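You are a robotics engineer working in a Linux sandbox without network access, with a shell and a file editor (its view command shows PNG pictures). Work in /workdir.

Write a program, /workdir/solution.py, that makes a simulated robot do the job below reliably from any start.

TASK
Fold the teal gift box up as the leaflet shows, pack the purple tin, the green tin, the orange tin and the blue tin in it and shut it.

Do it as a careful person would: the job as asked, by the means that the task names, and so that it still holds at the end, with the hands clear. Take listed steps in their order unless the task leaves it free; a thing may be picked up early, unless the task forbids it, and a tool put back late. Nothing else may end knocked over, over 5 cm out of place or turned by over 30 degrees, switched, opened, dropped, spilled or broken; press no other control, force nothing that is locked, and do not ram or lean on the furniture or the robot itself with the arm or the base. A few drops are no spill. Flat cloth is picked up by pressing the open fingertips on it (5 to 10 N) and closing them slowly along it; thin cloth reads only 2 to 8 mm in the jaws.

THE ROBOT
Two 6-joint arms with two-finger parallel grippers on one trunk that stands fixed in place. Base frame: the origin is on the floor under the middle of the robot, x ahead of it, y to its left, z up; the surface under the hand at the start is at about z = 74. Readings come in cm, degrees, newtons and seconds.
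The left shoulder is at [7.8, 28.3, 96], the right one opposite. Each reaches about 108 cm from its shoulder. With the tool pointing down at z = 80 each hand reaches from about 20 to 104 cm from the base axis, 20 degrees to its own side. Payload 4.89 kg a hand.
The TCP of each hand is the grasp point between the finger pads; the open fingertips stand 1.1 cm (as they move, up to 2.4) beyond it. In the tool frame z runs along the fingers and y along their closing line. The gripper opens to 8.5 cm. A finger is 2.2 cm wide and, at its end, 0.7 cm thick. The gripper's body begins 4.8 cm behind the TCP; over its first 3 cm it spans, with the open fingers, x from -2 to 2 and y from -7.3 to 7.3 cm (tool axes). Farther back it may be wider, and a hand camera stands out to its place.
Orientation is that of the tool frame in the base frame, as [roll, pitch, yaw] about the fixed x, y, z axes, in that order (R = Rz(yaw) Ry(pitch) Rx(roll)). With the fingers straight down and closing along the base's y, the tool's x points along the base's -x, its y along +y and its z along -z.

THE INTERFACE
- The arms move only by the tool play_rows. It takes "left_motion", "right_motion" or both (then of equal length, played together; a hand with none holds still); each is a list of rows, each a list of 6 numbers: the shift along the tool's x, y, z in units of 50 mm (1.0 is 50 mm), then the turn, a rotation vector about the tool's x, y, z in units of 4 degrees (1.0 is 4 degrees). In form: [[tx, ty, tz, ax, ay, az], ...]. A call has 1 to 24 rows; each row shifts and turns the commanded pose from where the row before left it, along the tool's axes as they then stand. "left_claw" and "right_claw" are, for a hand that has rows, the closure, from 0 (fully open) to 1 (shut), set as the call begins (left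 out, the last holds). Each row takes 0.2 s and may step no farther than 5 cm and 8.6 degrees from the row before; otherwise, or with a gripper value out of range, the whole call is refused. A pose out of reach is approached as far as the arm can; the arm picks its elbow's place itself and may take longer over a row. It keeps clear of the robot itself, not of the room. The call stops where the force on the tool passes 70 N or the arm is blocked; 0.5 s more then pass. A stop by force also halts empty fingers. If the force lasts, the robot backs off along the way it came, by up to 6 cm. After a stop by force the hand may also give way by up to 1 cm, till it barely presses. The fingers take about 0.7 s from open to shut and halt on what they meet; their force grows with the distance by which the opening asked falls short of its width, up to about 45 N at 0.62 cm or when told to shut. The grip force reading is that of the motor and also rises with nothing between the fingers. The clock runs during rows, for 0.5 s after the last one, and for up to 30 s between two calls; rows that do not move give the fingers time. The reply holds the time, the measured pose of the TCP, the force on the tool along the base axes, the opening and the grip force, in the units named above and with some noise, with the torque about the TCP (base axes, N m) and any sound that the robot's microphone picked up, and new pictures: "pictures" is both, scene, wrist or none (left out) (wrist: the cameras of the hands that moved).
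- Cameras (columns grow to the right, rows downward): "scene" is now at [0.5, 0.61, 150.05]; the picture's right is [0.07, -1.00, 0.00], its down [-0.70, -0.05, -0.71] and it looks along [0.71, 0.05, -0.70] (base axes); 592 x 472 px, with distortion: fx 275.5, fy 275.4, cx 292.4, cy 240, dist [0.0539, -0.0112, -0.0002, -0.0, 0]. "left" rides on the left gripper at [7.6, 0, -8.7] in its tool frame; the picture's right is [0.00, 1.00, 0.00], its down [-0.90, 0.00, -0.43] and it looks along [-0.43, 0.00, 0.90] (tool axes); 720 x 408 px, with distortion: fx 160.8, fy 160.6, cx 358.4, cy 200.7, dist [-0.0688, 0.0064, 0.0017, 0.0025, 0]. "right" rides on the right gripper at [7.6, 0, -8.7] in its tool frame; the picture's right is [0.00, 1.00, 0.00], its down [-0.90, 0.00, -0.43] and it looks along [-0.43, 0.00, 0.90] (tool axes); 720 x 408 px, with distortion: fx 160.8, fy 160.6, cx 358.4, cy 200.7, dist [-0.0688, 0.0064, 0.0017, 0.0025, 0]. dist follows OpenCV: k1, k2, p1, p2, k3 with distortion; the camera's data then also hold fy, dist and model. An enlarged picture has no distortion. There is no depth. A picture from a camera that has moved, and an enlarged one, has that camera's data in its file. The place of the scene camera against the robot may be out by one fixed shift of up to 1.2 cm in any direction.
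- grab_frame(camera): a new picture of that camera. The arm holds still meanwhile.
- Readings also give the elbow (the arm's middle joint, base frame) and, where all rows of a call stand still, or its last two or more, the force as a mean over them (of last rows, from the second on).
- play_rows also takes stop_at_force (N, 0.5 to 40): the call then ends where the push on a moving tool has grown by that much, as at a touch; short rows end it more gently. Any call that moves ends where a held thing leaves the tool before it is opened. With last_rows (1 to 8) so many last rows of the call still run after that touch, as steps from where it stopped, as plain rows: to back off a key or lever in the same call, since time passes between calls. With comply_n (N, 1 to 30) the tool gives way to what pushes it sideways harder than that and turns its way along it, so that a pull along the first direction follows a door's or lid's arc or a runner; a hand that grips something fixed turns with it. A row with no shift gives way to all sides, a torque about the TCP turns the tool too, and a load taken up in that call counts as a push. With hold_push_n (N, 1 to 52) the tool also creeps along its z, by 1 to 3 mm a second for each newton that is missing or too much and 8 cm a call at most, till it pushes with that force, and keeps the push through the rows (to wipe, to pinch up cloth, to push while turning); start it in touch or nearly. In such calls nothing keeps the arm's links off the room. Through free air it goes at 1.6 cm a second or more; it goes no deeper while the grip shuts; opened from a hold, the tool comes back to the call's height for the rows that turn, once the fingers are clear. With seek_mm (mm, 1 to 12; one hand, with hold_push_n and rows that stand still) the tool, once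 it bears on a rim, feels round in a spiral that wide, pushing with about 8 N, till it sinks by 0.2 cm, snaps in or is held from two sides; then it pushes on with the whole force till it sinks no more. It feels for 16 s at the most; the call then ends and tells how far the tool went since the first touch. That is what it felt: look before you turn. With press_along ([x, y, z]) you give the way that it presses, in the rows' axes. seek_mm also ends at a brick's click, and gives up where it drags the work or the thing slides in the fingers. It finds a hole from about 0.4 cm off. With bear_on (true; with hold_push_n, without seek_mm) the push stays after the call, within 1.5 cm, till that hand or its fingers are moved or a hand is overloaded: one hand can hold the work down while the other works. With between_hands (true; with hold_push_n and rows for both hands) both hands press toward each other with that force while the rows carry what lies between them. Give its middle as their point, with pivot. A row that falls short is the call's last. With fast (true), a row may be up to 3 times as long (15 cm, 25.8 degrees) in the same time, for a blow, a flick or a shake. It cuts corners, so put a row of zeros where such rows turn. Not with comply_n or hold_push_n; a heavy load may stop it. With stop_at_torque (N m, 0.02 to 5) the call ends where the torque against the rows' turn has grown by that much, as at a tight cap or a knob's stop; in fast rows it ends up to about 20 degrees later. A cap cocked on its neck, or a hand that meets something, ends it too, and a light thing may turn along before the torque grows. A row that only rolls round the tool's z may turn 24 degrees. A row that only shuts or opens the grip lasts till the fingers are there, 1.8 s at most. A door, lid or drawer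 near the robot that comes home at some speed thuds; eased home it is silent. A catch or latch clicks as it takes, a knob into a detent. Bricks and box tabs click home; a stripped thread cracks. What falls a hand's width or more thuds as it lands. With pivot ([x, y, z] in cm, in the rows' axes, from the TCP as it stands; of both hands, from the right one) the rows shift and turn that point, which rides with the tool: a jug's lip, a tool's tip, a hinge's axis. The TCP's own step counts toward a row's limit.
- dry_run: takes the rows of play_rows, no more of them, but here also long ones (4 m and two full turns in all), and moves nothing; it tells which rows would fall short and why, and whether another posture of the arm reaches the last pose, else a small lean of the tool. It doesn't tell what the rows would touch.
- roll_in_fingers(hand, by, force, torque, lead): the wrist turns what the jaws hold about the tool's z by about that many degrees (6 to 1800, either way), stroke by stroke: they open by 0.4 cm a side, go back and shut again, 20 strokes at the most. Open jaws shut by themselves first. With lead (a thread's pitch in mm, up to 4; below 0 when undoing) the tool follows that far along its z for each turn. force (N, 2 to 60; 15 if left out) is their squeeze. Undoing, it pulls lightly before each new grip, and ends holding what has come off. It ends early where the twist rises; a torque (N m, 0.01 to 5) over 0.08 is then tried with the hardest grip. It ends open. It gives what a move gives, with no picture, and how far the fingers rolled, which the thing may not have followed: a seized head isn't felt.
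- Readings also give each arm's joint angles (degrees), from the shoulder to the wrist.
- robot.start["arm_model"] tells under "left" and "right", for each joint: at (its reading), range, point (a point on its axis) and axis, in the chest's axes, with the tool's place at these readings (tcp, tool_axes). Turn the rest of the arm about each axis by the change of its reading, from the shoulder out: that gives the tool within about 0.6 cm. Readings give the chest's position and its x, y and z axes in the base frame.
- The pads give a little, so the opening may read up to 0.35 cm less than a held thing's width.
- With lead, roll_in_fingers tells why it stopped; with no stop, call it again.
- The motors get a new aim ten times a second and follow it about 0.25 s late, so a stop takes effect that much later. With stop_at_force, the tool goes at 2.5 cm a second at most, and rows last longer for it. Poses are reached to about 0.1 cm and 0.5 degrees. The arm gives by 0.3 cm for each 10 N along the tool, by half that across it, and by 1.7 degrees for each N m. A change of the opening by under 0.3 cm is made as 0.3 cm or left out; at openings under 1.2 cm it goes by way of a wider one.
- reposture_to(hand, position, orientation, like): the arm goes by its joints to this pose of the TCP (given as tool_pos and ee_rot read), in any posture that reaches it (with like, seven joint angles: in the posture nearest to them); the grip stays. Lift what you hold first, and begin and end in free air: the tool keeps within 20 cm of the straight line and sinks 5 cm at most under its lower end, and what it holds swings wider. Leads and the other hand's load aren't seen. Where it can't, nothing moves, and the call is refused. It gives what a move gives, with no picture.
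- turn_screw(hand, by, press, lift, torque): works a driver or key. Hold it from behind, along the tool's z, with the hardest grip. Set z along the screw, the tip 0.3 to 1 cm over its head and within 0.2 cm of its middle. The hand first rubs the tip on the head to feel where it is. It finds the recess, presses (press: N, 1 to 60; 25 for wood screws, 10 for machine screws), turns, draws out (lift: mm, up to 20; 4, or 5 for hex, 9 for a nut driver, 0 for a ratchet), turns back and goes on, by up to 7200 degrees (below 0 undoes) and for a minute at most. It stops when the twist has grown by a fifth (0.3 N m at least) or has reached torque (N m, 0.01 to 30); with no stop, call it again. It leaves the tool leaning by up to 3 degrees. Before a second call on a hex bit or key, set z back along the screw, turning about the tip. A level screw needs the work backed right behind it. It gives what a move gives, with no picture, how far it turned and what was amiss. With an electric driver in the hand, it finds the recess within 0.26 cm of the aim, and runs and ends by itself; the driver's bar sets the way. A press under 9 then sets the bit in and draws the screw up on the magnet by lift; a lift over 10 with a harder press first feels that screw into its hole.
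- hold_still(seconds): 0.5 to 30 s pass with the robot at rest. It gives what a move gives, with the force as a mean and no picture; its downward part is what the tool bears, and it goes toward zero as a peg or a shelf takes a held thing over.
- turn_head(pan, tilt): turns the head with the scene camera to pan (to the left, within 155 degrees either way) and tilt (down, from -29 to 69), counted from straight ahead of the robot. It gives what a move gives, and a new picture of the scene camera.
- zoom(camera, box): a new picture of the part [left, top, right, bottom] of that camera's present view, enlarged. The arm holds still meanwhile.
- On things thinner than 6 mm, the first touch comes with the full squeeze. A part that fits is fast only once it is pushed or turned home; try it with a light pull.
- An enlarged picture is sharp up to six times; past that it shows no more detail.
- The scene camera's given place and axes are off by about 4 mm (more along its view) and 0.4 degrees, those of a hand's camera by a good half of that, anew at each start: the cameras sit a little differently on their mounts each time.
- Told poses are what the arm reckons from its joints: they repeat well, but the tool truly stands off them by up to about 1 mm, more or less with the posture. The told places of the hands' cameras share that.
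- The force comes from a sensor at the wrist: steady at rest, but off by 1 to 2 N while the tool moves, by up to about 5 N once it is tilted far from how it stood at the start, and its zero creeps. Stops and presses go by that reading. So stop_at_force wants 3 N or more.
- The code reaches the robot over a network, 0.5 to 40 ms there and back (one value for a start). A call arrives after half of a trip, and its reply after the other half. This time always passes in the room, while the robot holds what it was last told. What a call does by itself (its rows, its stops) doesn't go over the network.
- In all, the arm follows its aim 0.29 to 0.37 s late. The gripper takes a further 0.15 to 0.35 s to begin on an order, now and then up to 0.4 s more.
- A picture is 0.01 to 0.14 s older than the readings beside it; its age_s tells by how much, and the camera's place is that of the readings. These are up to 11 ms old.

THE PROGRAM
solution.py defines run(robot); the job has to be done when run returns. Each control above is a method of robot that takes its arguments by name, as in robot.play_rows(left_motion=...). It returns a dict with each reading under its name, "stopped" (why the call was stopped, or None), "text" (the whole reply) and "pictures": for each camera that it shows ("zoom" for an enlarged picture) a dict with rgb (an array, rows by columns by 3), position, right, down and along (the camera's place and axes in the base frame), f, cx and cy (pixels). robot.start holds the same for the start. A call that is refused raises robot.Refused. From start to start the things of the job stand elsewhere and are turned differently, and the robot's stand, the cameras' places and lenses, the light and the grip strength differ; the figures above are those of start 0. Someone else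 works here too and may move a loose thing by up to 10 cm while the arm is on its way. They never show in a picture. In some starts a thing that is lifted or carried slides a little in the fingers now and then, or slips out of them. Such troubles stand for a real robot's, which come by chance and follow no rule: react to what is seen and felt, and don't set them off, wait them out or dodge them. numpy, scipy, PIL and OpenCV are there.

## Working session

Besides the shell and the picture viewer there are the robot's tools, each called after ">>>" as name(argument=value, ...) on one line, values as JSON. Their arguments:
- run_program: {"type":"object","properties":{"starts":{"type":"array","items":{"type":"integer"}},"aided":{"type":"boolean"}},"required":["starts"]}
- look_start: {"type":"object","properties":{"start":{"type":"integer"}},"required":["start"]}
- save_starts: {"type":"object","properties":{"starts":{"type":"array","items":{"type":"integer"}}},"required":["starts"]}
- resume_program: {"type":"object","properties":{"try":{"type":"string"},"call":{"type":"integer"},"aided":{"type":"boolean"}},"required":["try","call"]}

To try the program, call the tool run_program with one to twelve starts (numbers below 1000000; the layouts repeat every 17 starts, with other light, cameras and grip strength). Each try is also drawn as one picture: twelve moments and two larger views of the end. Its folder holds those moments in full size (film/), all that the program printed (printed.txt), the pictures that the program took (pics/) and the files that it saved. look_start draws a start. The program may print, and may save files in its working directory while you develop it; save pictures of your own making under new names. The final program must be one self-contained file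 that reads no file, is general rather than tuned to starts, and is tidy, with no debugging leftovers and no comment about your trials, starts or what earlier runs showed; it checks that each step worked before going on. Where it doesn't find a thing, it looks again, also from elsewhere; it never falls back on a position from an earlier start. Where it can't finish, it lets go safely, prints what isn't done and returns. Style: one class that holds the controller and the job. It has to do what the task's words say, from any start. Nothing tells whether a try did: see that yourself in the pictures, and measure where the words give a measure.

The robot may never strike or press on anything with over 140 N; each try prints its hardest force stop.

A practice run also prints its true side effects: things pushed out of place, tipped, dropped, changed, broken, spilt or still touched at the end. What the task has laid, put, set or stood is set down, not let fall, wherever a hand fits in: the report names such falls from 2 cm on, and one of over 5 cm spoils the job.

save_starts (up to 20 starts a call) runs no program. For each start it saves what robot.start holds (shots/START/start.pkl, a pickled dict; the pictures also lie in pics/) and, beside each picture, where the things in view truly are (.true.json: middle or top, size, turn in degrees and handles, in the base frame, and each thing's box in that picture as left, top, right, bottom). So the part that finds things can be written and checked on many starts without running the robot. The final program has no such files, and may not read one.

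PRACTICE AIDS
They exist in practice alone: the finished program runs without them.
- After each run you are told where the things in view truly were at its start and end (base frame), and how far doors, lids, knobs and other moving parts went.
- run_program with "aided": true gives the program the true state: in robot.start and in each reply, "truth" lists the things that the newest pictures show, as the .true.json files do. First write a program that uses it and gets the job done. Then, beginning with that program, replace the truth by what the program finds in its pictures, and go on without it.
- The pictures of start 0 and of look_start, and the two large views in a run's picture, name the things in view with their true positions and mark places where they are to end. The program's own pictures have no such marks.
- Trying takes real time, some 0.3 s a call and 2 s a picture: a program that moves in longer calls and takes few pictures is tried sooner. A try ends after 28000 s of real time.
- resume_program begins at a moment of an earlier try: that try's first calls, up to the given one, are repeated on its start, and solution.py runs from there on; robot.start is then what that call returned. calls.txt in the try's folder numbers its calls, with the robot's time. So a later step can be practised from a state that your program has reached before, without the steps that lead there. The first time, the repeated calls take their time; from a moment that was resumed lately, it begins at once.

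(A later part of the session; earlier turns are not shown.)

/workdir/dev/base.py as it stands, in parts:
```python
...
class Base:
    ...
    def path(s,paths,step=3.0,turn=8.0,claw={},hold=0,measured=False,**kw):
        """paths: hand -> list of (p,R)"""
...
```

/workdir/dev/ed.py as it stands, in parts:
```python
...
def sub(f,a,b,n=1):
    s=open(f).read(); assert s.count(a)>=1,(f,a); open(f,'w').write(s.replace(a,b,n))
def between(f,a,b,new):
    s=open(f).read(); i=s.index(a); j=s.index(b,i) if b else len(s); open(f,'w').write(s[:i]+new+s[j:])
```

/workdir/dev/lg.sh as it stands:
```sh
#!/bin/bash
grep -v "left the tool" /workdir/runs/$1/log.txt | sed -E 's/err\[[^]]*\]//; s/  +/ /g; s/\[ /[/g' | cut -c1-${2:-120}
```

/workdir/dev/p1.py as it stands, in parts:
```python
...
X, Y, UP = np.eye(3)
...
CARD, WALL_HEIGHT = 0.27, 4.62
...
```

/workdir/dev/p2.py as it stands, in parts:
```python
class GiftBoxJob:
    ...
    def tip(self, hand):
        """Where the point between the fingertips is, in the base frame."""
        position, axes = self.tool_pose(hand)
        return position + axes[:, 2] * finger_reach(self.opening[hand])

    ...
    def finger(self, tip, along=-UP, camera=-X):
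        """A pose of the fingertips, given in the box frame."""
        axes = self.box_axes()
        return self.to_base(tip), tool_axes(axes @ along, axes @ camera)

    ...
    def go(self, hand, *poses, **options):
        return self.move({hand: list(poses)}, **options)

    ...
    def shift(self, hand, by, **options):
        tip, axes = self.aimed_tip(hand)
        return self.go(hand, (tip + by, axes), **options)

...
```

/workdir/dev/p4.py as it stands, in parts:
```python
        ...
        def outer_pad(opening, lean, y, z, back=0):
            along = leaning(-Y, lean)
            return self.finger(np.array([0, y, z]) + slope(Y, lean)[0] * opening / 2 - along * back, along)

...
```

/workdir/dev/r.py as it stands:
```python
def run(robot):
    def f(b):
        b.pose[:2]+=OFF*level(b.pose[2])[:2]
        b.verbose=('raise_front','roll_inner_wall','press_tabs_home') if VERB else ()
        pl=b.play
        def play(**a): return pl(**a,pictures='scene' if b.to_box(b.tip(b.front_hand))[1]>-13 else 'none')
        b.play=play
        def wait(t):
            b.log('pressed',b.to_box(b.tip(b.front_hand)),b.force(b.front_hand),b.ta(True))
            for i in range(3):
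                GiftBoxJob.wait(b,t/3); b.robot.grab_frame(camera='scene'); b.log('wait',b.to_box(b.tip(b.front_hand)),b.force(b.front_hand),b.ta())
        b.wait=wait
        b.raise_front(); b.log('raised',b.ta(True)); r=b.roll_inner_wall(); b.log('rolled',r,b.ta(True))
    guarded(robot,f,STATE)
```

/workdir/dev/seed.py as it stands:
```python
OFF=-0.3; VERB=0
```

>>> resume_program(try="076_start33", call=168, aided=true)

```text
start 33: the program ran to its end; ended at 371 s after 34 calls; force stops 0; side effects: wj box is still touched; picture: runs/079_start33/film.png
truly, at the start (base frame, cm): teal gift box middle [72.5, 7.2, 74.1], turned 86.0 degrees; purple tin middle [65.1, -11.7, 75.1], turned 47.0 degrees; teal gift box inside top [72.4, 7.2, 74.3], turned 86.0 degrees; green tin middle [89.9, 27.4, 75.1], turned 61.0 degrees; orange tin middle [57.3, -17.6, 75.1], turned 119.0 degrees; blue tin middle [104.9, 23.8, 75.1], turned 132.0 degrees; teal gift box right lid wing middle [51.9, 18.2, 74.1], turned to 0.0 degrees (shut 90.0, open 0.0); teal gift box right back ear middle [62.6, 18.3, 74.1], turned to 0.0 degrees (shut 90.0, open 0.0); teal gift box left back ear middle [61.0, -2.2, 74.1], turned to 0.0 degrees (shut 90.0, open 0.0); teal gift box left side middle [71.7, -3.1, 74.1], turned to 0.0 degrees (shut 90.0, open 0.0); teal gift box lid middle [51.5, 8.9, 74.1], turned to -0.0 degrees (shut 90.0, open 0.0); teal gift box lid flap middle [41.7, 9.6, 74.1], turned to 0.0 degrees (shut 90.0, open 0.0); teal gift box left lid wing middle [50.5, -0.5, 74.1], turned to 0.0 degrees (shut 90.0, open 0.0); teal gift box left front ear middle [82.7, -3.9, 74.1], turned to -0.0 degrees (shut 90.0, open 0.0); teal gift box back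 wall middle [61.7, 8.0, 74.1], turned to -0.0 degrees (shut 90.0, open 0.0); teal gift box right side middle [73.3, 17.5, 74.1], turned to 0.0 degrees (shut 90.0, open 0.0)
truly, at the end (base frame, cm): teal gift box middle [65.0, 7.2, 74.1], turned 135.0 degrees; purple tin middle [48.1, -29.8, 75.1], turned 36.0 degrees; teal gift box inside top [64.9, 7.0, 74.3], turned 135.0 degrees; green tin middle [89.9, 27.4, 75.1], turned 61.0 degrees; orange tin middle [39.5, -27.0, 75.1], turned 117.0 degrees; teal gift box back wall middle [57.4, -0.5, 74.2], turned to 0.6 degrees (shut 90.0, open 0.0); teal gift box wall top middle [70.9, 13.1, 78.5], turned to 75.2 degrees (shut 90.0, open 0.0); teal gift box inner wall middle [70.7, 12.8, 76.5], turned to 103.6 degrees (shut 90.0, open 0.0); teal gift box front wall middle [71.2, 13.3, 76.3], turned to 89.5 degrees (shut 90.0, open 0.0); teal gift box left back ear middle [63.3, -6.3, 76.3], turned to -0.8 degrees (shut 90.0, open 0.0); teal gift box right back ear middle [51.3, 5.7, 76.3], turned to -10.5 degrees (shut 90.0, open 0.0); teal gift box right front ear middle [67.0, 17.0, 76.4], turned to 89.6 degrees (shut 90.0, open 0.0); teal gift box left front ear middle [74.8, 9.2, 76.4], turned to 89.6 degrees (shut 90.0, open 0.0); teal gift box right side middle [59.2, 12.9, 76.3], turned to 88.3 degrees (shut 90.0, open 0.0); teal gift box left side middle [70.9, 1.4, 76.3], turned to 88.3 degrees (shut 90.0, open 0.0); teal gift box lid middle [50.1, -7.8, 74.2], turned to -0.7 degrees (shut 90.0, open 0.0)
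truly, parts that move: teal gift box right lid wing turns from 90 (shut) to 0 (open) degrees: 0 at the start, 0 to 0.2 on the way, 0.2 at the end; teal gift box right back ear turns from 90 (shut) to 0 (open) degrees: 0 at the start, -10.6 to 0 on the way, -10.5 at the end; teal gift box left back ear turns from 90 (shut) to 0 (open) degrees: 0 at the start, -0.9 to 0 on the way, -0.8 at the end; teal gift box left side turns from 90 (shut) to 0 (open) degrees: 0 at the start, 0 to 90 on the way, 88.3 at the end; teal gift box lid turns from 90 (shut) to 0 (open) degrees: -0 at the start, -0.7 to -0 on the way, -0.7 at the end; teal gift box lid flap turns from 90 (shut) to 0 (open) degrees: 0 at the start, 0 to 0 on the way, 0 at the end; teal gift box left lid wing turns from 90 (shut) to 0 (open) degrees: 0 at the start, 0 to 0 on the way, 0 at the end; teal gift box left front ear turns from 90 (shut) to 0 (open) degrees: -0 at the start, -0 to 97.6 on the way, 89.6 at the end
nS88 fS88 nFe90 fFe90 FW90 WT75 IW104 nBe-10
```

```bash
cd /workdir/dev; ./lg.sh 079_start33 150
```

```text
[174 316s] crack felt -0.31 F [-1.13 -8.52 5.14]
[179 331s] pressed [0.05 -8.34 4.59] [-7.92 0.50 36.92] nS90 fS89 nFe91 fFe89 FW79 WT91 IW15 nBe-10
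[181 333s] wait [0.05 -8.34 4.55] [-7.65 0.45 36.45] WT94 IW12
[183 334s] wait [0.07 -8.36 4.56] [-7.36 0.18 36.27] 
[185 336s] wait [0.07 -8.36 4.55] [-7.09 -0.12 36.15] 
[186 338s] raised nS86 fS82 nFe90 fFe89 FW50 WT54 IW25 nBe-10
[202 371s] rolled True nS88 fS88 nFe90 fFe90 FW90 WT75 IW104 nBe-10
[202 371s] scores 
[202 371s] end nS88 fS88 nFe90 fFe90 FW90 WT75 IW104 nBe-10
```

```bash
cd /workdir/dev; cat > /tmp/e.py <<'E'
import sys; sys.path.insert(0,'/workdir/dev')
from ed import *
between('p4.py','''        self.go(hand, *[self.finger((0, y, z), -UP, -Y) for y, z in ((-7.9''','''        self.shift(hand, 9 * UP, step=1.5)''','''        self.go(hand, *[self.finger((0, y, z), -UP, -Y) for y, z in ((-7.9, 5.6), (-8.4, 4.5))], step=0.3)
        for y, z in ((-8.55, 2.9), (-9.0, 2.7), (-9.5, 2.5)):
            self.go(hand, self.finger((0, y, z), -UP, -Y), step=0.3, rest=2)
            self.wait(3)
            if self.tip(hand)[2] < self.table + WALL_HEIGHT + 0.12:
                break
''')
E
python3 /tmp/e.py; echo "OFF=0.55; VERB=0" > seed.py; ./mk.sh p1.py p2.py p3.py p4.py dbg.py state.py seed.py r.py
```

```text
(no output)
```

>>> resume_program(try="076_start33", call=168, aided=true)

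```text
start 33: the program ran to its end; ended at 370 s after 38 calls; force stops 0; side effects: wj box is still touched; picture: runs/080_start33/film.png
truly, at the start (base frame, cm): teal gift box middle [72.5, 7.2, 74.1], turned 86.0 degrees; purple tin middle [65.1, -11.7, 75.1], turned 47.0 degrees; teal gift box inside top [72.4, 7.2, 74.3], turned 86.0 degrees; green tin middle [89.9, 27.4, 75.1], turned 61.0 degrees; orange tin middle [57.3, -17.6, 75.1], turned 119.0 degrees; blue tin middle [104.9, 23.8, 75.1], turned 132.0 degrees; teal gift box right lid wing middle [51.9, 18.2, 74.1], turned to 0.0 degrees (shut 90.0, open 0.0); teal gift box right back ear middle [62.6, 18.3, 74.1], turned to 0.0 degrees (shut 90.0, open 0.0); teal gift box left back ear middle [61.0, -2.2, 74.1], turned to 0.0 degrees (shut 90.0, open 0.0); teal gift box left side middle [71.7, -3.1, 74.1], turned to 0.0 degrees (shut 90.0, open 0.0); teal gift box lid middle [51.5, 8.9, 74.1], turned to -0.0 degrees (shut 90.0, open 0.0); teal gift box lid flap middle [41.7, 9.6, 74.1], turned to 0.0 degrees (shut 90.0, open 0.0); teal gift box left lid wing middle [50.5, -0.5, 74.1], turned to 0.0 degrees (shut 90.0, open 0.0); teal gift box left front ear middle [82.7, -3.9, 74.1], turned to -0.0 degrees (shut 90.0, open 0.0); teal gift box back wall middle [61.7, 8.0, 74.1], turned to -0.0 degrees (shut 90.0, open 0.0); teal gift box right side middle [73.3, 17.5, 74.1], turned to 0.0 degrees (shut 90.0, open 0.0)
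truly, at the end (base frame, cm): teal gift box middle [65.0, 7.1, 74.1], turned 135.0 degrees; purple tin middle [48.1, -29.8, 75.1], turned 36.0 degrees; teal gift box inside top [64.9, 7.0, 74.3], turned 135.0 degrees; green tin middle [89.9, 27.4, 75.1], turned 61.0 degrees; orange tin middle [39.5, -27.0, 75.1], turned 117.0 degrees; teal gift box back wall middle [57.4, -0.6, 74.2], turned to 0.6 degrees (shut 90.0, open 0.0); teal gift box inner wall middle [72.1, 14.2, 79.7], turned to 63.5 degrees (shut 90.0, open 0.0); teal gift box wall top middle [73.1, 15.2, 77.9], turned to 20.5 degrees (shut 90.0, open 0.0); teal gift box front wall middle [72.1, 14.2, 75.8], turned to 51.4 degrees (shut 90.0, open 0.0); teal gift box left back ear middle [63.4, -6.5, 76.2], turned to -0.8 degrees (shut 90.0, open 0.0); teal gift box left front ear middle [75.0, 9.0, 76.7], turned to 88.1 degrees (shut 90.0, open 0.0); teal gift box right front ear middle [66.9, 17.0, 76.5], turned to 90.9 degrees (shut 90.0, open 0.0); teal gift box right back ear middle [51.2, 5.7, 76.2], turned to -10.5 degrees (shut 90.0, open 0.0); teal gift box right side middle [59.1, 13.0, 76.3], turned to 85.2 degrees (shut 90.0, open 0.0); teal gift box left side middle [71.0, 1.2, 76.3], turned to 81.9 degrees (shut 90.0, open 0.0); teal gift box lid middle [50.1, -7.9, 74.2], turned to -0.6 degrees (shut 90.0, open 0.0)
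truly, parts that move: teal gift box right lid wing turns from 90 (shut) to 0 (open) degrees: 0 at the start, 0 to 0.2 on the way, 0.2 at the end; teal gift box right back ear turns from 90 (shut) to 0 (open) degrees: 0 at the start, -10.6 to 0 on the way, -10.5 at the end; teal gift box left back ear turns from 90 (shut) to 0 (open) degrees: 0 at the start, -0.9 to 0 on the way, -0.8 at the end; teal gift box left side turns from 90 (shut) to 0 (open) degrees: 0 at the start, 0 to 85.9 on the way, 81.9 at the end; teal gift box lid turns from 90 (shut) to 0 (open) degrees: -0 at the start, -0.6 to -0 on the way, -0.6 at the end; teal gift box lid flap turns from 90 (shut) to 0 (open) degrees: 0 at the start, 0 to 0 on the way, 0 at the end; teal gift box left lid wing turns from 90 (shut) to 0 (open) degrees: 0 at the start, 0 to 0 on the way, 0 at the end; teal gift box left front ear turns from 90 (shut) to 0 (open) degrees: -0 at the start, -0 to 106.9 on the way, 88.1 at the end
nS85 fS82 nFe91 fFe88 FW51 WT20 IW64 nBe-10
```

```bash
cd /workdir/dev; ./lg.sh 080_start33 150; echo "OFF=-0.4; VERB=0" > seed.py; ./mk.sh p1.py p2.py p3.py p4.py dbg.py state.py seed.py r.py
```

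```text
[172 312s] crack felt 0.50 F [-1.56 -8.89 5.83]
[178 328s] pressed [0.02 -8.49 5.00] [-11.98 8.36 45.33] nS81 fS80 nFe92 fFe86 FW75 WT22 IW85 nBe-10
[180 330s] wait [0.05 -8.63 4.96] [-11.46 6.30 44.30] FW73 WT24
[182 331s] wait [0.07 -8.74 4.92] [-10.79 3.44 42.96] fS82 nFe90 WT26
[184 333s] wait [0.09 -8.80 4.89] [-10.22 1.76 41.97] nS83 FW71 WT30 IW82
[185 334s] pressed [0.08 -9.00 4.83] [-10.12 5.23 45.11] nS84 fS84 nFe86 fFe86 FW68 WT34 IW80 nBe-10
[187 336s] wait [0.10 -9.06 4.80] [-9.91 4.24 44.99] WT37 IW78
[189 337s] wait [0.11 -9.09 4.76] [-9.47 3.11 44.22] nS85 FW66 WT40 IW76
[191 339s] wait [0.11 -9.13 4.72] [-9.02 2.18 43.36] fS86 WT43 IW74
[192 341s] raised nS86 fS82 nFe87 fFe86 FW49 WT20 IW48 nBe-10
[206 370s] rolled False nS85 fS82 nFe91 fFe88 FW51 WT20 IW64 nBe-10
[206 370s] scores 
[206 370s] end nS85 fS82 nFe91 fFe88 FW51 WT20 IW64 nBe-10
```

>>> resume_program(try="076_start33", call=168, aided=true)

```text
start 33: the program ran to its end; ended at 375 s after 37 calls; force stops 0; side effects: wj box is still touched; picture: runs/081_start33/film.png
truly, at the start (base frame, cm): teal gift box middle [72.5, 7.2, 74.1], turned 86.0 degrees; purple tin middle [65.1, -11.7, 75.1], turned 47.0 degrees; teal gift box inside top [72.4, 7.2, 74.3], turned 86.0 degrees; green tin middle [89.9, 27.4, 75.1], turned 61.0 degrees; orange tin middle [57.3, -17.6, 75.1], turned 119.0 degrees; blue tin middle [104.9, 23.8, 75.1], turned 132.0 degrees; teal gift box right lid wing middle [51.9, 18.2, 74.1], turned to 0.0 degrees (shut 90.0, open 0.0); teal gift box right back ear middle [62.6, 18.3, 74.1], turned to 0.0 degrees (shut 90.0, open 0.0); teal gift box left back ear middle [61.0, -2.2, 74.1], turned to 0.0 degrees (shut 90.0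, open 0.0); teal gift box left side middle [71.7, -3.1, 74.1], turned to 0.0 degrees (shut 90.0, open 0.0); teal gift box lid middle [51.5, 8.9, 74.1], turned to -0.0 degrees (shut 90.0, open 0.0); teal gift box lid flap middle [41.7, 9.6, 74.1], turned to 0.0 degrees (shut 90.0, open 0.0); teal gift box left lid wing middle [50.5, -0.5, 74.1], turned to 0.0 degrees (shut 90.0, open 0.0); teal gift box left front ear middle [82.7, -3.9, 74.1], turned to -0.0 degrees (shut 90.0, open 0.0); teal gift box back wall middle [61.7, 8.0, 74.1], turned to -0.0 degrees (shut 90.0, open 0.0); teal gift box right side middle [73.3, 17.5, 74.1], turned to 0.0 degrees (shut 90.0, open 0.0)
truly, at the end (base frame, cm): teal gift box middle [65.1, 7.2, 74.1], turned 135.0 degrees; purple tin middle [48.1, -29.8, 75.1], turned 36.0 degrees; teal gift box inside top [64.9, 7.1, 74.3], turned 135.0 degrees; green tin middle [89.9, 27.4, 75.1], turned 61.0 degrees; orange tin middle [39.5, -27.0, 75.1], turned 117.0 degrees; teal gift box back wall middle [57.4, -0.5, 74.2], turned to 0.7 degrees (shut 90.0, open 0.0); teal gift box wall top middle [71.0, 13.1, 78.5], turned to 80.2 degrees (shut 90.0, open 0.0); teal gift box inner wall middle [70.7, 12.9, 76.4], turned to 98.7 degrees (shut 90.0, open 0.0); teal gift box front wall middle [71.2, 13.4, 76.3], turned to 89.4 degrees (shut 90.0, open 0.0); teal gift box left back ear middle [63.3, -6.2, 76.3], turned to -0.8 degrees (shut 90.0, open 0.0); teal gift box right back ear middle [51.4, 5.7, 76.3], turned to -10.5 degrees (shut 90.0, open 0.0); teal gift box left front ear middle [74.8, 9.3, 76.4], turned to 89.5 degrees (shut 90.0, open 0.0); teal gift box right side middle [59.3, 13.0, 76.3], turned to 88.9 degrees (shut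 90.0, open 0.0); teal gift box right front ear middle [67.1, 17.0, 76.3], turned to 89.5 degrees (shut 90.0, open 0.0); teal gift box left side middle [70.9, 1.4, 76.3], turned to 88.5 degrees (shut 90.0, open 0.0); teal gift box lid middle [50.2, -7.8, 74.2], turned to -0.7 degrees (shut 90.0, open 0.0)
truly, parts that move: teal gift box right lid wing turns from 90 (shut) to 0 (open) degrees: 0 at the start, 0 to 0.2 on the way, 0.2 at the end; teal gift box right back ear turns from 90 (shut) to 0 (open) degrees: 0 at the start, -10.6 to 0 on the way, -10.5 at the end; teal gift box left back ear turns from 90 (shut) to 0 (open) degrees: 0 at the start, -0.9 to 0 on the way, -0.8 at the end; teal gift box left side turns from 90 (shut) to 0 (open) degrees: 0 at the start, 0 to 90.6 on the way, 88.5 at the end; teal gift box lid turns from 90 (shut) to 0 (open) degrees: -0 at the start, -0.7 to -0 on the way, -0.7 at the end; teal gift box lid flap turns from 90 (shut) to 0 (open) degrees: 0 at the start, 0 to 0 on the way, 0 at the end; teal gift box left lid wing turns from 90 (shut) to 0 (open) degrees: 0 at the start, 0 to 0 on the way, 0 at the end; teal gift box left front ear turns from 90 (shut) to 0 (open) degrees: -0 at the start, -0 to 97.9 on the way, 89.5 at the end
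nS89 fS88 nFe90 fFe90 FW89 WT80 IW99 nBe-10
```

```bash
cd /workdir/dev; ./lg.sh 081_start33 150
```

```text
[174 316s] crack felt -0.42 F [-1.06 -8.63 4.87]
[180 332s] pressed [0.12 -8.60 4.52] [-7.25 1.21 35.30] nS90 fS90 nFe89 fFe89 FW81 WT94 IW11 nBe-10
[182 334s] wait [0.14 -8.61 4.52] [-7.05 0.95 35.23] 
[184 335s] wait [0.15 -8.62 4.52] [-6.78 0.71 35.15] 
[186 337s] wait [0.16 -8.63 4.52] [-6.54 0.49 35.05] 
[187 339s] raised nS86 fS82 nFe89 fFe90 FW51 WT54 IW16 nBe-10
[205 375s] rolled True nS89 fS88 nFe90 fFe90 FW89 WT80 IW99 nBe-10
[205 375s] scores 
[205 375s] end nS89 fS88 nFe90 fFe90 FW89 WT80 IW99 nBe-10
```

```bash
cd /workdir/dev; cat > /tmp/e.py <<'E'
import sys; sys.path.insert(0,'/workdir/dev')
from ed import *
sub('p4.py',"((-8.55, 2.9), (-9.0, 2.7), (-9.5, 2.5))","((-8.55, 2.9), (-7.6, 2.7), (-6.8, 2.5))")
sub('p4.py',"self.table + WALL_HEIGHT + 0.12","self.table + WALL_HEIGHT + 0.05")
E
python3 /tmp/e.py; echo "OFF=0.55; VERB=0" > seed.py; ./mk.sh p1.py p2.py p3.py p4.py dbg.py state.py seed.py r.py
```

```text
(no output)
```

>>> resume_program(try="076_start33", call=168, aided=true)

```text
start 33: the program ran to its end; ended at 372 s after 38 calls; force stops 0; side effects: wj box is still touched; picture: runs/082_start33/film.png
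truly, at the start (base frame, cm): teal gift box middle [72.5, 7.2, 74.1], turned 86.0 degrees; purple tin middle [65.1, -11.7, 75.1], turned 47.0 degrees; teal gift box inside top [72.4, 7.2, 74.3], turned 86.0 degrees; green tin middle [89.9, 27.4, 75.1], turned 61.0 degrees; orange tin middle [57.3, -17.6, 75.1], turned 119.0 degrees; blue tin middle [104.9, 23.8, 75.1], turned 132.0 degrees; teal gift box right lid wing middle [51.9, 18.2, 74.1], turned to 0.0 degrees (shut 90.0, open 0.0); teal gift box right back ear middle [62.6, 18.3, 74.1], turned to 0.0 degrees (shut 90.0, open 0.0); teal gift box left back ear middle [61.0, -2.2, 74.1], turned to 0.0 degrees (shut 90.0, open 0.0); teal gift box left side middle [71.7, -3.1, 74.1], turned to 0.0 degrees (shut 90.0, open 0.0); teal gift box lid middle [51.5, 8.9, 74.1], turned to -0.0 degrees (shut 90.0, open 0.0); teal gift box lid flap middle [41.7, 9.6, 74.1], turned to 0.0 degrees (shut 90.0, open 0.0); teal gift box left lid wing middle [50.5, -0.5, 74.1], turned to 0.0 degrees (shut 90.0, open 0.0); teal gift box left front ear middle [82.7, -3.9, 74.1], turned to -0.0 degrees (shut 90.0, open 0.0); teal gift box back wall middle [61.7, 8.0, 74.1], turned to -0.0 degrees (shut 90.0, open 0.0); teal gift box right side middle [73.3, 17.5, 74.1], turned to 0.0 degrees (shut 90.0, open 0.0)
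truly, at the end (base frame, cm): teal gift box middle [65.0, 7.1, 74.1], turned 135.0 degrees; purple tin middle [48.1, -29.8, 75.1], turned 36.0 degrees; teal gift box inside top [64.9, 7.0, 74.3], turned 135.0 degrees; green tin middle [89.9, 27.4, 75.1], turned 61.0 degrees; orange tin middle [39.5, -27.0, 75.1], turned 117.0 degrees; teal gift box back wall middle [57.4, -0.6, 74.2], turned to 0.7 degrees (shut 90.0, open 0.0); teal gift box inner wall middle [71.6, 13.8, 78.9], turned to 67.9 degrees (shut 90.0, open 0.0); teal gift box wall top middle [73.0, 15.2, 77.9], turned to 40.7 degrees (shut 90.0, open 0.0); teal gift box front wall middle [72.0, 14.2, 75.8], turned to 51.4 degrees (shut 90.0, open 0.0); teal gift box left back ear middle [63.5, -6.5, 76.2], turned to -0.8 degrees (shut 90.0, open 0.0); teal gift box right back ear middle [51.2, 5.7, 76.2], turned to -10.5 degrees (shut 90.0, open 0.0); teal gift box left front ear middle [75.0, 9.1, 76.7], turned to 87.8 degrees (shut 90.0, open 0.0); teal gift box right front ear middle [66.9, 17.0, 76.5], turned to 88.2 degrees (shut 90.0, open 0.0); teal gift box right side middle [59.1, 13.0, 76.3], turned to 86.3 degrees (shut 90.0, open 0.0); teal gift box left side middle [71.0, 1.2, 76.3], turned to 81.9 degrees (shut 90.0, open 0.0); teal gift box lid middle [50.1, -7.9, 74.2], turned to -0.8 degrees (shut 90.0, open 0.0)
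truly, parts that move: teal gift box right lid wing turns from 90 (shut) to 0 (open) degrees: 0 at the start, 0 to 0.2 on the way, 0.2 at the end; teal gift box right back ear turns from 90 (shut) to 0 (open) degrees: 0 at the start, -10.6 to 0 on the way, -10.5 at the end; teal gift box left back ear turns from 90 (shut) to 0 (open) degrees: 0 at the start, -0.9 to 0 on the way, -0.8 at the end; teal gift box left side turns from 90 (shut) to 0 (open) degrees: 0 at the start, 0 to 91.8 on the way, 81.9 at the end; teal gift box lid turns from 90 (shut) to 0 (open) degrees: -0 at the start, -0.8 to -0 on the way, -0.8 at the end; teal gift box lid flap turns from 90 (shut) to 0 (open) degrees: 0 at the start, 0 to 0 on the way, 0 at the end; teal gift box left lid wing turns from 90 (shut) to 0 (open) degrees: 0 at the start, 0 to 0 on the way, 0 at the end; teal gift box left front ear turns from 90 (shut) to 0 (open) degrees: -0 at the start, -0 to 106.8 on the way, 87.8 at the end
nS86 fS82 nFe88 fFe88 FW51 WT41 IW68 nBe-10
```

```bash
cd /workdir/dev; ./lg.sh 082_start33 150
```

```text
[172 312s] crack felt 0.50 F [-1.56 -8.89 5.83]
[178 328s] pressed [0.03 -8.51 5.02] [-11.45 7.87 45.80] nS81 fS80 nFe92 fFe86 FW76 WT23 IW83 nBe-10
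[180 330s] wait [0.04 -8.58 5.00] [-10.92 5.85 44.80] FW74 WT26
[182 331s] wait [0.04 -8.69 4.93] [-10.28 3.33 43.58] fS82 WT30 IW80
[184 333s] wait [0.05 -8.74 4.90] [-9.73 1.70 42.58] nFe90 FW72 WT34 IW77
[185 335s] pressed [0.06 -7.99 4.51] [-6.60 -6.54 39.19] nS92 fS92 nFe98 fFe97 FW76 WT77 IW42 nBe-10
[187 336s] wait [0.07 -7.95 4.51] [-6.50 -4.41 38.85] 
[189 338s] wait [0.07 -7.94 4.50] [-6.36 -3.87 38.85] 
[191 339s] wait [0.08 -7.90 4.51] [-6.14 -3.37 38.75] IW40
[192 341s] raised nS86 fS82 nFe92 fFe92 FW49 WT44 IW46 nBe-10
[206 372s] rolled False nS86 fS82 nFe88 fFe88 FW51 WT41 IW68 nBe-10
[206 372s] scores 
[206 372s] end nS86 fS82 nFe88 fFe88 FW51 WT41 IW68 nBe-10
```

```bash
cd /workdir/dev; sed -i "s/b.log('raised',b.ta(True));/b.log('raised',b.ta(True)); b.pose[:2]-=BACK*level(b.pose[2])[:2]; b.verbose=('roll_inner_wall',);/" r.py;  echo "OFF=0.55; BACK=.55; VERB=0" > seed.py; ./mk.sh p1.py p2.py p3.py p4.py dbg.py state.py seed.py r.py
```

```text
(no output)
```

>>> resume_program(try="076_start33", call=168, aided=true)

```text
start 33: the program ran to its end; ended at 370 s after 38 calls; force stops 0; side effects: wj box is still touched; picture: runs/083_start33/film.png
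truly, at the start (base frame, cm): teal gift box middle [72.5, 7.2, 74.1], turned 86.0 degrees; purple tin middle [65.1, -11.7, 75.1], turned 47.0 degrees; teal gift box inside top [72.4, 7.2, 74.3], turned 86.0 degrees; green tin middle [89.9, 27.4, 75.1], turned 61.0 degrees; orange tin middle [57.3, -17.6, 75.1], turned 119.0 degrees; blue tin middle [104.9, 23.8, 75.1], turned 132.0 degrees; teal gift box right lid wing middle [51.9, 18.2, 74.1], turned to 0.0 degrees (shut 90.0, open 0.0); teal gift box right back ear middle [62.6, 18.3, 74.1], turned to 0.0 degrees (shut 90.0, open 0.0); teal gift box left back ear middle [61.0, -2.2, 74.1], turned to 0.0 degrees (shut 90.0, open 0.0); teal gift box left side middle [71.7, -3.1, 74.1], turned to 0.0 degrees (shut 90.0, open 0.0); teal gift box lid middle [51.5, 8.9, 74.1], turned to -0.0 degrees (shut 90.0, open 0.0); teal gift box lid flap middle [41.7, 9.6, 74.1], turned to 0.0 degrees (shut 90.0, open 0.0); teal gift box left lid wing middle [50.5, -0.5, 74.1], turned to 0.0 degrees (shut 90.0, open 0.0); teal gift box left front ear middle [82.7, -3.9, 74.1], turned to -0.0 degrees (shut 90.0, open 0.0); teal gift box back wall middle [61.7, 8.0, 74.1], turned to -0.0 degrees (shut 90.0, open 0.0); teal gift box right side middle [73.3, 17.5, 74.1], turned to 0.0 degrees (shut 90.0, open 0.0)
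truly, at the end (base frame, cm): teal gift box middle [65.1, 7.3, 74.1], turned 135.0 degrees; purple tin middle [48.1, -29.8, 75.1], turned 36.0 degrees; teal gift box inside top [65.0, 7.1, 74.3], turned 135.0 degrees; green tin middle [89.9, 27.4, 75.1], turned 61.0 degrees; orange tin middle [39.5, -27.0, 75.1], turned 117.0 degrees; teal gift box back wall middle [57.5, -0.4, 74.2], turned to 0.6 degrees (shut 90.0, open 0.0); teal gift box inner wall middle [71.9, 14.1, 79.1], turned to 64.9 degrees (shut 90.0, open 0.0); teal gift box wall top middle [73.2, 15.4, 77.8], turned to 37.5 degrees (shut 90.0, open 0.0); teal gift box front wall middle [72.2, 14.4, 75.8], turned to 49.6 degrees (shut 90.0, open 0.0); teal gift box left back ear middle [63.6, -6.4, 76.2], turned to -0.8 degrees (shut 90.0, open 0.0); teal gift box left front ear middle [75.2, 9.2, 76.7], turned to 87.5 degrees (shut 90.0, open 0.0); teal gift box right back ear middle [51.4, 5.8, 76.2], turned to -10.5 degrees (shut 90.0, open 0.0); teal gift box right front ear middle [67.1, 17.2, 76.5], turned to 88.4 degrees (shut 90.0, open 0.0); teal gift box right side middle [59.2, 13.1, 76.3], turned to 86.3 degrees (shut 90.0, open 0.0); teal gift box left side middle [71.1, 1.3, 76.3], turned to 81.9 degrees (shut 90.0, open 0.0); teal gift box lid middle [50.3, -7.7, 74.2], turned to -0.7 degrees (shut 90.0, open 0.0)
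truly, parts that move: teal gift box right lid wing turns from 90 (shut) to 0 (open) degrees: 0 at the start, 0 to 0.2 on the way, 0.2 at the end; teal gift box right back ear turns from 90 (shut) to 0 (open) degrees: 0 at the start, -10.6 to 0 on the way, -10.5 at the end; teal gift box left back ear turns from 90 (shut) to 0 (open) degrees: 0 at the start, -0.9 to 0 on the way, -0.8 at the end; teal gift box left side turns from 90 (shut) to 0 (open) degrees: 0 at the start, 0 to 91.8 on the way, 81.9 at the end; teal gift box lid turns from 90 (shut) to 0 (open) degrees: -0 at the start, -0.7 to -0 on the way, -0.7 at the end; teal gift box lid flap turns from 90 (shut) to 0 (open) degrees: 0 at the start, 0 to 0 on the way, 0 at the end; teal gift box left lid wing turns from 90 (shut) to 0 (open) degrees: 0 at the start, 0 to 0 on the way, 0 at the end; teal gift box left front ear turns from 90 (shut) to 0 (open) degrees: -0 at the start, -0 to 106.9 on the way, 87.5 at the end
nS86 fS82 nFe88 fFe88 FW50 WT38 IW65 nBe-10
```

```bash
cd /workdir/dev; ./lg.sh 083_start33 150 | sed -n '/raised/,$p'
```

```text
[192 341s] raised nS86 fS82 nFe92 fFe92 FW49 WT39 IW48 nBe-10
[193 346s] l tip [-0.04 -14.17 8.49] F [-0.85 0.99 0.30] w7.49 
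[194 349s] l tip [-0.04 -6.71 6.04] F [-1.90 -2.34 -1.10] w7.52 FW79
[195 351s] l tip [-0.06 -7.16 5.54] F [-1.76 -1.47 -0.78] w5.87 FW82
[196 352s] l tip [0.03 -7.62 5.02] F [-0.82 -1.35 -0.98] w4.21 FW84
[197 355s] l tip [-0.04 -7.13 4.20] F [-0.71 -1.18 -0.25] w4.21 WT44 IW52
[198 357s] l tip [0.01 -6.89 3.28] F [0.81 -1.07 2.40] w4.21 fS84 FW88 WT52 IW65
[199 359s] l tip [0.00 -6.94 1.53] F [-0.81 0.29 2.89] w4.00 WT57 IW73
[200 361s] l tip [-0.01 -6.90 0.45] F [0.36 -0.68 2.51] w4.00 
[201 363s] l tip [0.02 -7.21 0.36] F [1.96 3.17 0.44] w3.64 fFe89 WT36 IW98
[202 364s] l tip [-0.04 -7.33 0.21] F [2.04 12.20 -1.27] w3.31 nFe91 WT23 IW113
[203 366s] l tip [-0.04 -7.41 0.20] F [-0.08 17.49 -2.13] w3.31 
[204 367s] l tip [-0.08 -7.49 0.21] F [0.39 20.96 -3.67] w3.28 fS85
[205 369s] l tip [-0.03 -8.08 0.39] F [-0.36 6.72 0.39] w4.64 nFe89 FW86 WT37 IW98
[206 370s] rolled False nS86 fS82 nFe88 fFe88 FW50 WT38 IW65 nBe-10
[206 370s] scores 
[206 370s] end nS86 fS82 nFe88 fFe88 FW50 WT38 IW65 nBe-10
```

```bash
cd /workdir/dev; cat > /tmp/e.py <<'E'
import sys; sys.path.insert(0,'/workdir/dev')
from ed import *
between('p4.py','''        for opening, lean, y, z in ((5.8''','''            self.go(hand, outer_pad(opening, lean, y, z)''','''        steps = ((5.8, 45, -9.2, 3.5), (4.2, 45, -9.1, 3.5), (4.2, 20, -9.1, 3.5), (4.2, 0, -9.0, 3.2),
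                 (3.8, 0, -8.95, 2.5), (3.4, 0, -8.9, 2.0), (3.0, 0, -8.9, 1.5), (3.0, 0, -8.9, 0.45),
                 (2.3, 0, -8.9, 0.45), (1.6, 0, -8.9, 0.5), (0.3, 0, -8.5, 0.6))
        for opening, lean, y, z in steps:
''')
E
python3 /tmp/e.py; ./mk.sh p1.py p2.py p3.py p4.py dbg.py state.py seed.py r.py
```

```text
(no output)
```

>>> resume_program(try="076_start33", call=168, aided=true)

```text
start 33: the program ran to its end; ended at 371 s after 39 calls; force stops 0; side effects: wj box is still touched; picture: runs/084_start33/film.png
truly, at the start (base frame, cm): teal gift box middle [72.5, 7.2, 74.1], turned 86.0 degrees; purple tin middle [65.1, -11.7, 75.1], turned 47.0 degrees; teal gift box inside top [72.4, 7.2, 74.3], turned 86.0 degrees; green tin middle [89.9, 27.4, 75.1], turned 61.0 degrees; orange tin middle [57.3, -17.6, 75.1], turned 119.0 degrees; blue tin middle [104.9, 23.8, 75.1], turned 132.0 degrees; teal gift box right lid wing middle [51.9, 18.2, 74.1], turned to 0.0 degrees (shut 90.0, open 0.0); teal gift box right back ear middle [62.6, 18.3, 74.1], turned to 0.0 degrees (shut 90.0, open 0.0); teal gift box left back ear middle [61.0, -2.2, 74.1], turned to 0.0 degrees (shut 90.0, open 0.0); teal gift box left side middle [71.7, -3.1, 74.1], turned to 0.0 degrees (shut 90.0, open 0.0); teal gift box lid middle [51.5, 8.9, 74.1], turned to -0.0 degrees (shut 90.0, open 0.0); teal gift box lid flap middle [41.7, 9.6, 74.1], turned to 0.0 degrees (shut 90.0, open 0.0); teal gift box left lid wing middle [50.5, -0.5, 74.1], turned to 0.0 degrees (shut 90.0, open 0.0); teal gift box left front ear middle [82.7, -3.9, 74.1], turned to -0.0 degrees (shut 90.0, open 0.0); teal gift box back wall middle [61.7, 8.0, 74.1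], turned to -0.0 degrees (shut 90.0, open 0.0); teal gift box right side middle [73.3, 17.5, 74.1], turned to 0.0 degrees (shut 90.0, open 0.0)
truly, at the end (base frame, cm): teal gift box middle [65.0, 7.1, 74.1], turned 135.0 degrees; purple tin middle [48.1, -29.8, 75.1], turned 36.0 degrees; teal gift box inside top [64.9, 7.0, 74.3], turned 135.0 degrees; green tin middle [89.9, 27.4, 75.1], turned 61.0 degrees; orange tin middle [39.5, -27.0, 75.1], turned 117.0 degrees; teal gift box back wall middle [57.4, -0.5, 74.2], turned to 0.8 degrees (shut 90.0, open 0.0); teal gift box inner wall middle [71.8, 13.9, 79.2], turned to 58.0 degrees (shut 90.0, open 0.0); teal gift box wall top middle [73.1, 15.2, 77.8], turned to 41.7 degrees (shut 90.0, open 0.0); teal gift box front wall middle [72.1, 14.3, 75.8], turned to 49.9 degrees (shut 90.0, open 0.0); teal gift box left back ear middle [63.5, -6.5, 76.2], turned to -0.8 degrees (shut 90.0, open 0.0); teal gift box left front ear middle [75.1, 9.0, 76.7], turned to 87.7 degrees (shut 90.0, open 0.0); teal gift box right front ear middle [67.0, 17.0, 76.5], turned to 88.4 degrees (shut 90.0, open 0.0); teal gift box right back ear middle [51.3, 5.7, 76.2], turned to -10.5 degrees (shut 90.0, open 0.0); teal gift box right side middle [59.2, 13.0, 76.3], turned to 86.3 degrees (shut 90.0, open 0.0); teal gift box left side middle [71.0, 1.2, 76.3], turned to 81.9 degrees (shut 90.0, open 0.0); teal gift box lid middle [50.1, -7.8, 74.2], turned to -0.9 degrees (shut 90.0, open 0.0)
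truly, parts that move: teal gift box right lid wing turns from 90 (shut) to 0 (open) degrees: 0 at the start, 0 to 0.2 on the way, 0.2 at the end; teal gift box right back ear turns from 90 (shut) to 0 (open) degrees: 0 at the start, -10.6 to 0 on the way, -10.5 at the end; teal gift box left back ear turns from 90 (shut) to 0 (open) degrees: 0 at the start, -0.9 to 0 on the way, -0.8 at the end; teal gift box left side turns from 90 (shut) to 0 (open) degrees: 0 at the start, 0 to 91.8 on the way, 81.9 at the end; teal gift box lid turns from 90 (shut) to 0 (open) degrees: -0 at the start, -0.9 to -0 on the way, -0.9 at the end; teal gift box lid flap turns from 90 (shut) to 0 (open) degrees: 0 at the start, 0 to 0 on the way, 0 at the end; teal gift box left lid wing turns from 90 (shut) to 0 (open) degrees: 0 at the start, 0 to 0 on the way, 0 at the end; teal gift box left front ear turns from 90 (shut) to 0 (open) degrees: -0 at the start, -0 to 106.8 on the way, 87.7 at the end
nS86 fS82 nFe88 fFe88 FW50 WT42 IW58 nBe-10
```

```bash
cd /workdir/dev; ./lg.sh 084_start33 150 | sed -n '/raised/,$p'
```

```text
[192 341s] raised nS86 fS82 nFe92 fFe92 FW49 WT44 IW46 nBe-10
[193 346s] l tip [-0.09 -14.15 8.51] F [-0.64 0.78 0.10] w7.49 
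[194 349s] l tip [0.01 -6.78 6.01] F [-0.20 -2.19 -0.90] w7.52 FW78
[195 351s] l tip [0.00 -7.21 5.48] F [-0.76 -1.16 -1.18] w5.87 FW81
[196 352s] l tip [0.02 -7.69 4.94] F [-2.07 -1.54 -0.44] w4.21 FW83
[197 355s] l tip [0.00 -7.20 4.13] F [-0.80 -1.15 0.17] w4.21 WT49 IW49
[198 357s] l tip [0.04 -6.94 3.19] F [0.26 -0.88 2.18] w4.21 fS85 FW87 WT57 IW62
[199 358s] l tip [0.03 -7.08 2.51] F [-0.33 0.27 2.74] w3.82 WT61 IW68
[200 360s] l tip [0.02 -7.28 2.00] F [-0.46 0.44 2.77] w3.46 nFe91 fFe91 WT66 IW72
[201 362s] l tip [0.02 -7.45 1.53] F [0.61 1.01 3.31] w2.95 fS87 FW89 WT70 IW77
[202 364s] l tip [-0.00 -7.42 0.47] F [0.43 -0.80 3.07] w3.02 WT73
[203 365s] l tip [-0.02 -7.77 0.29] F [-0.30 2.19 -0.06] w2.45 WT71 IW88
[204 367s] l tip [0.02 -8.13 0.34] F [-0.21 3.56 0.14] w1.55 IW100
[205 368s] l tip [0.01 -8.44 0.39] F [-0.32 0.66 -0.60] w0.94 nS88 IW110
[206 370s] l tip [0.04 -8.43 0.61] F [-0.22 1.48 0.49] w4.57 FW87 WT64 IW88
[207 371s] rolled True nS86 fS82 nFe88 fFe88 FW50 WT42 IW58 nBe-10
[207 371s] scores 
[207 371s] end nS86 fS82 nFe88 fFe88 FW50 WT42 IW58 nBe-10
```

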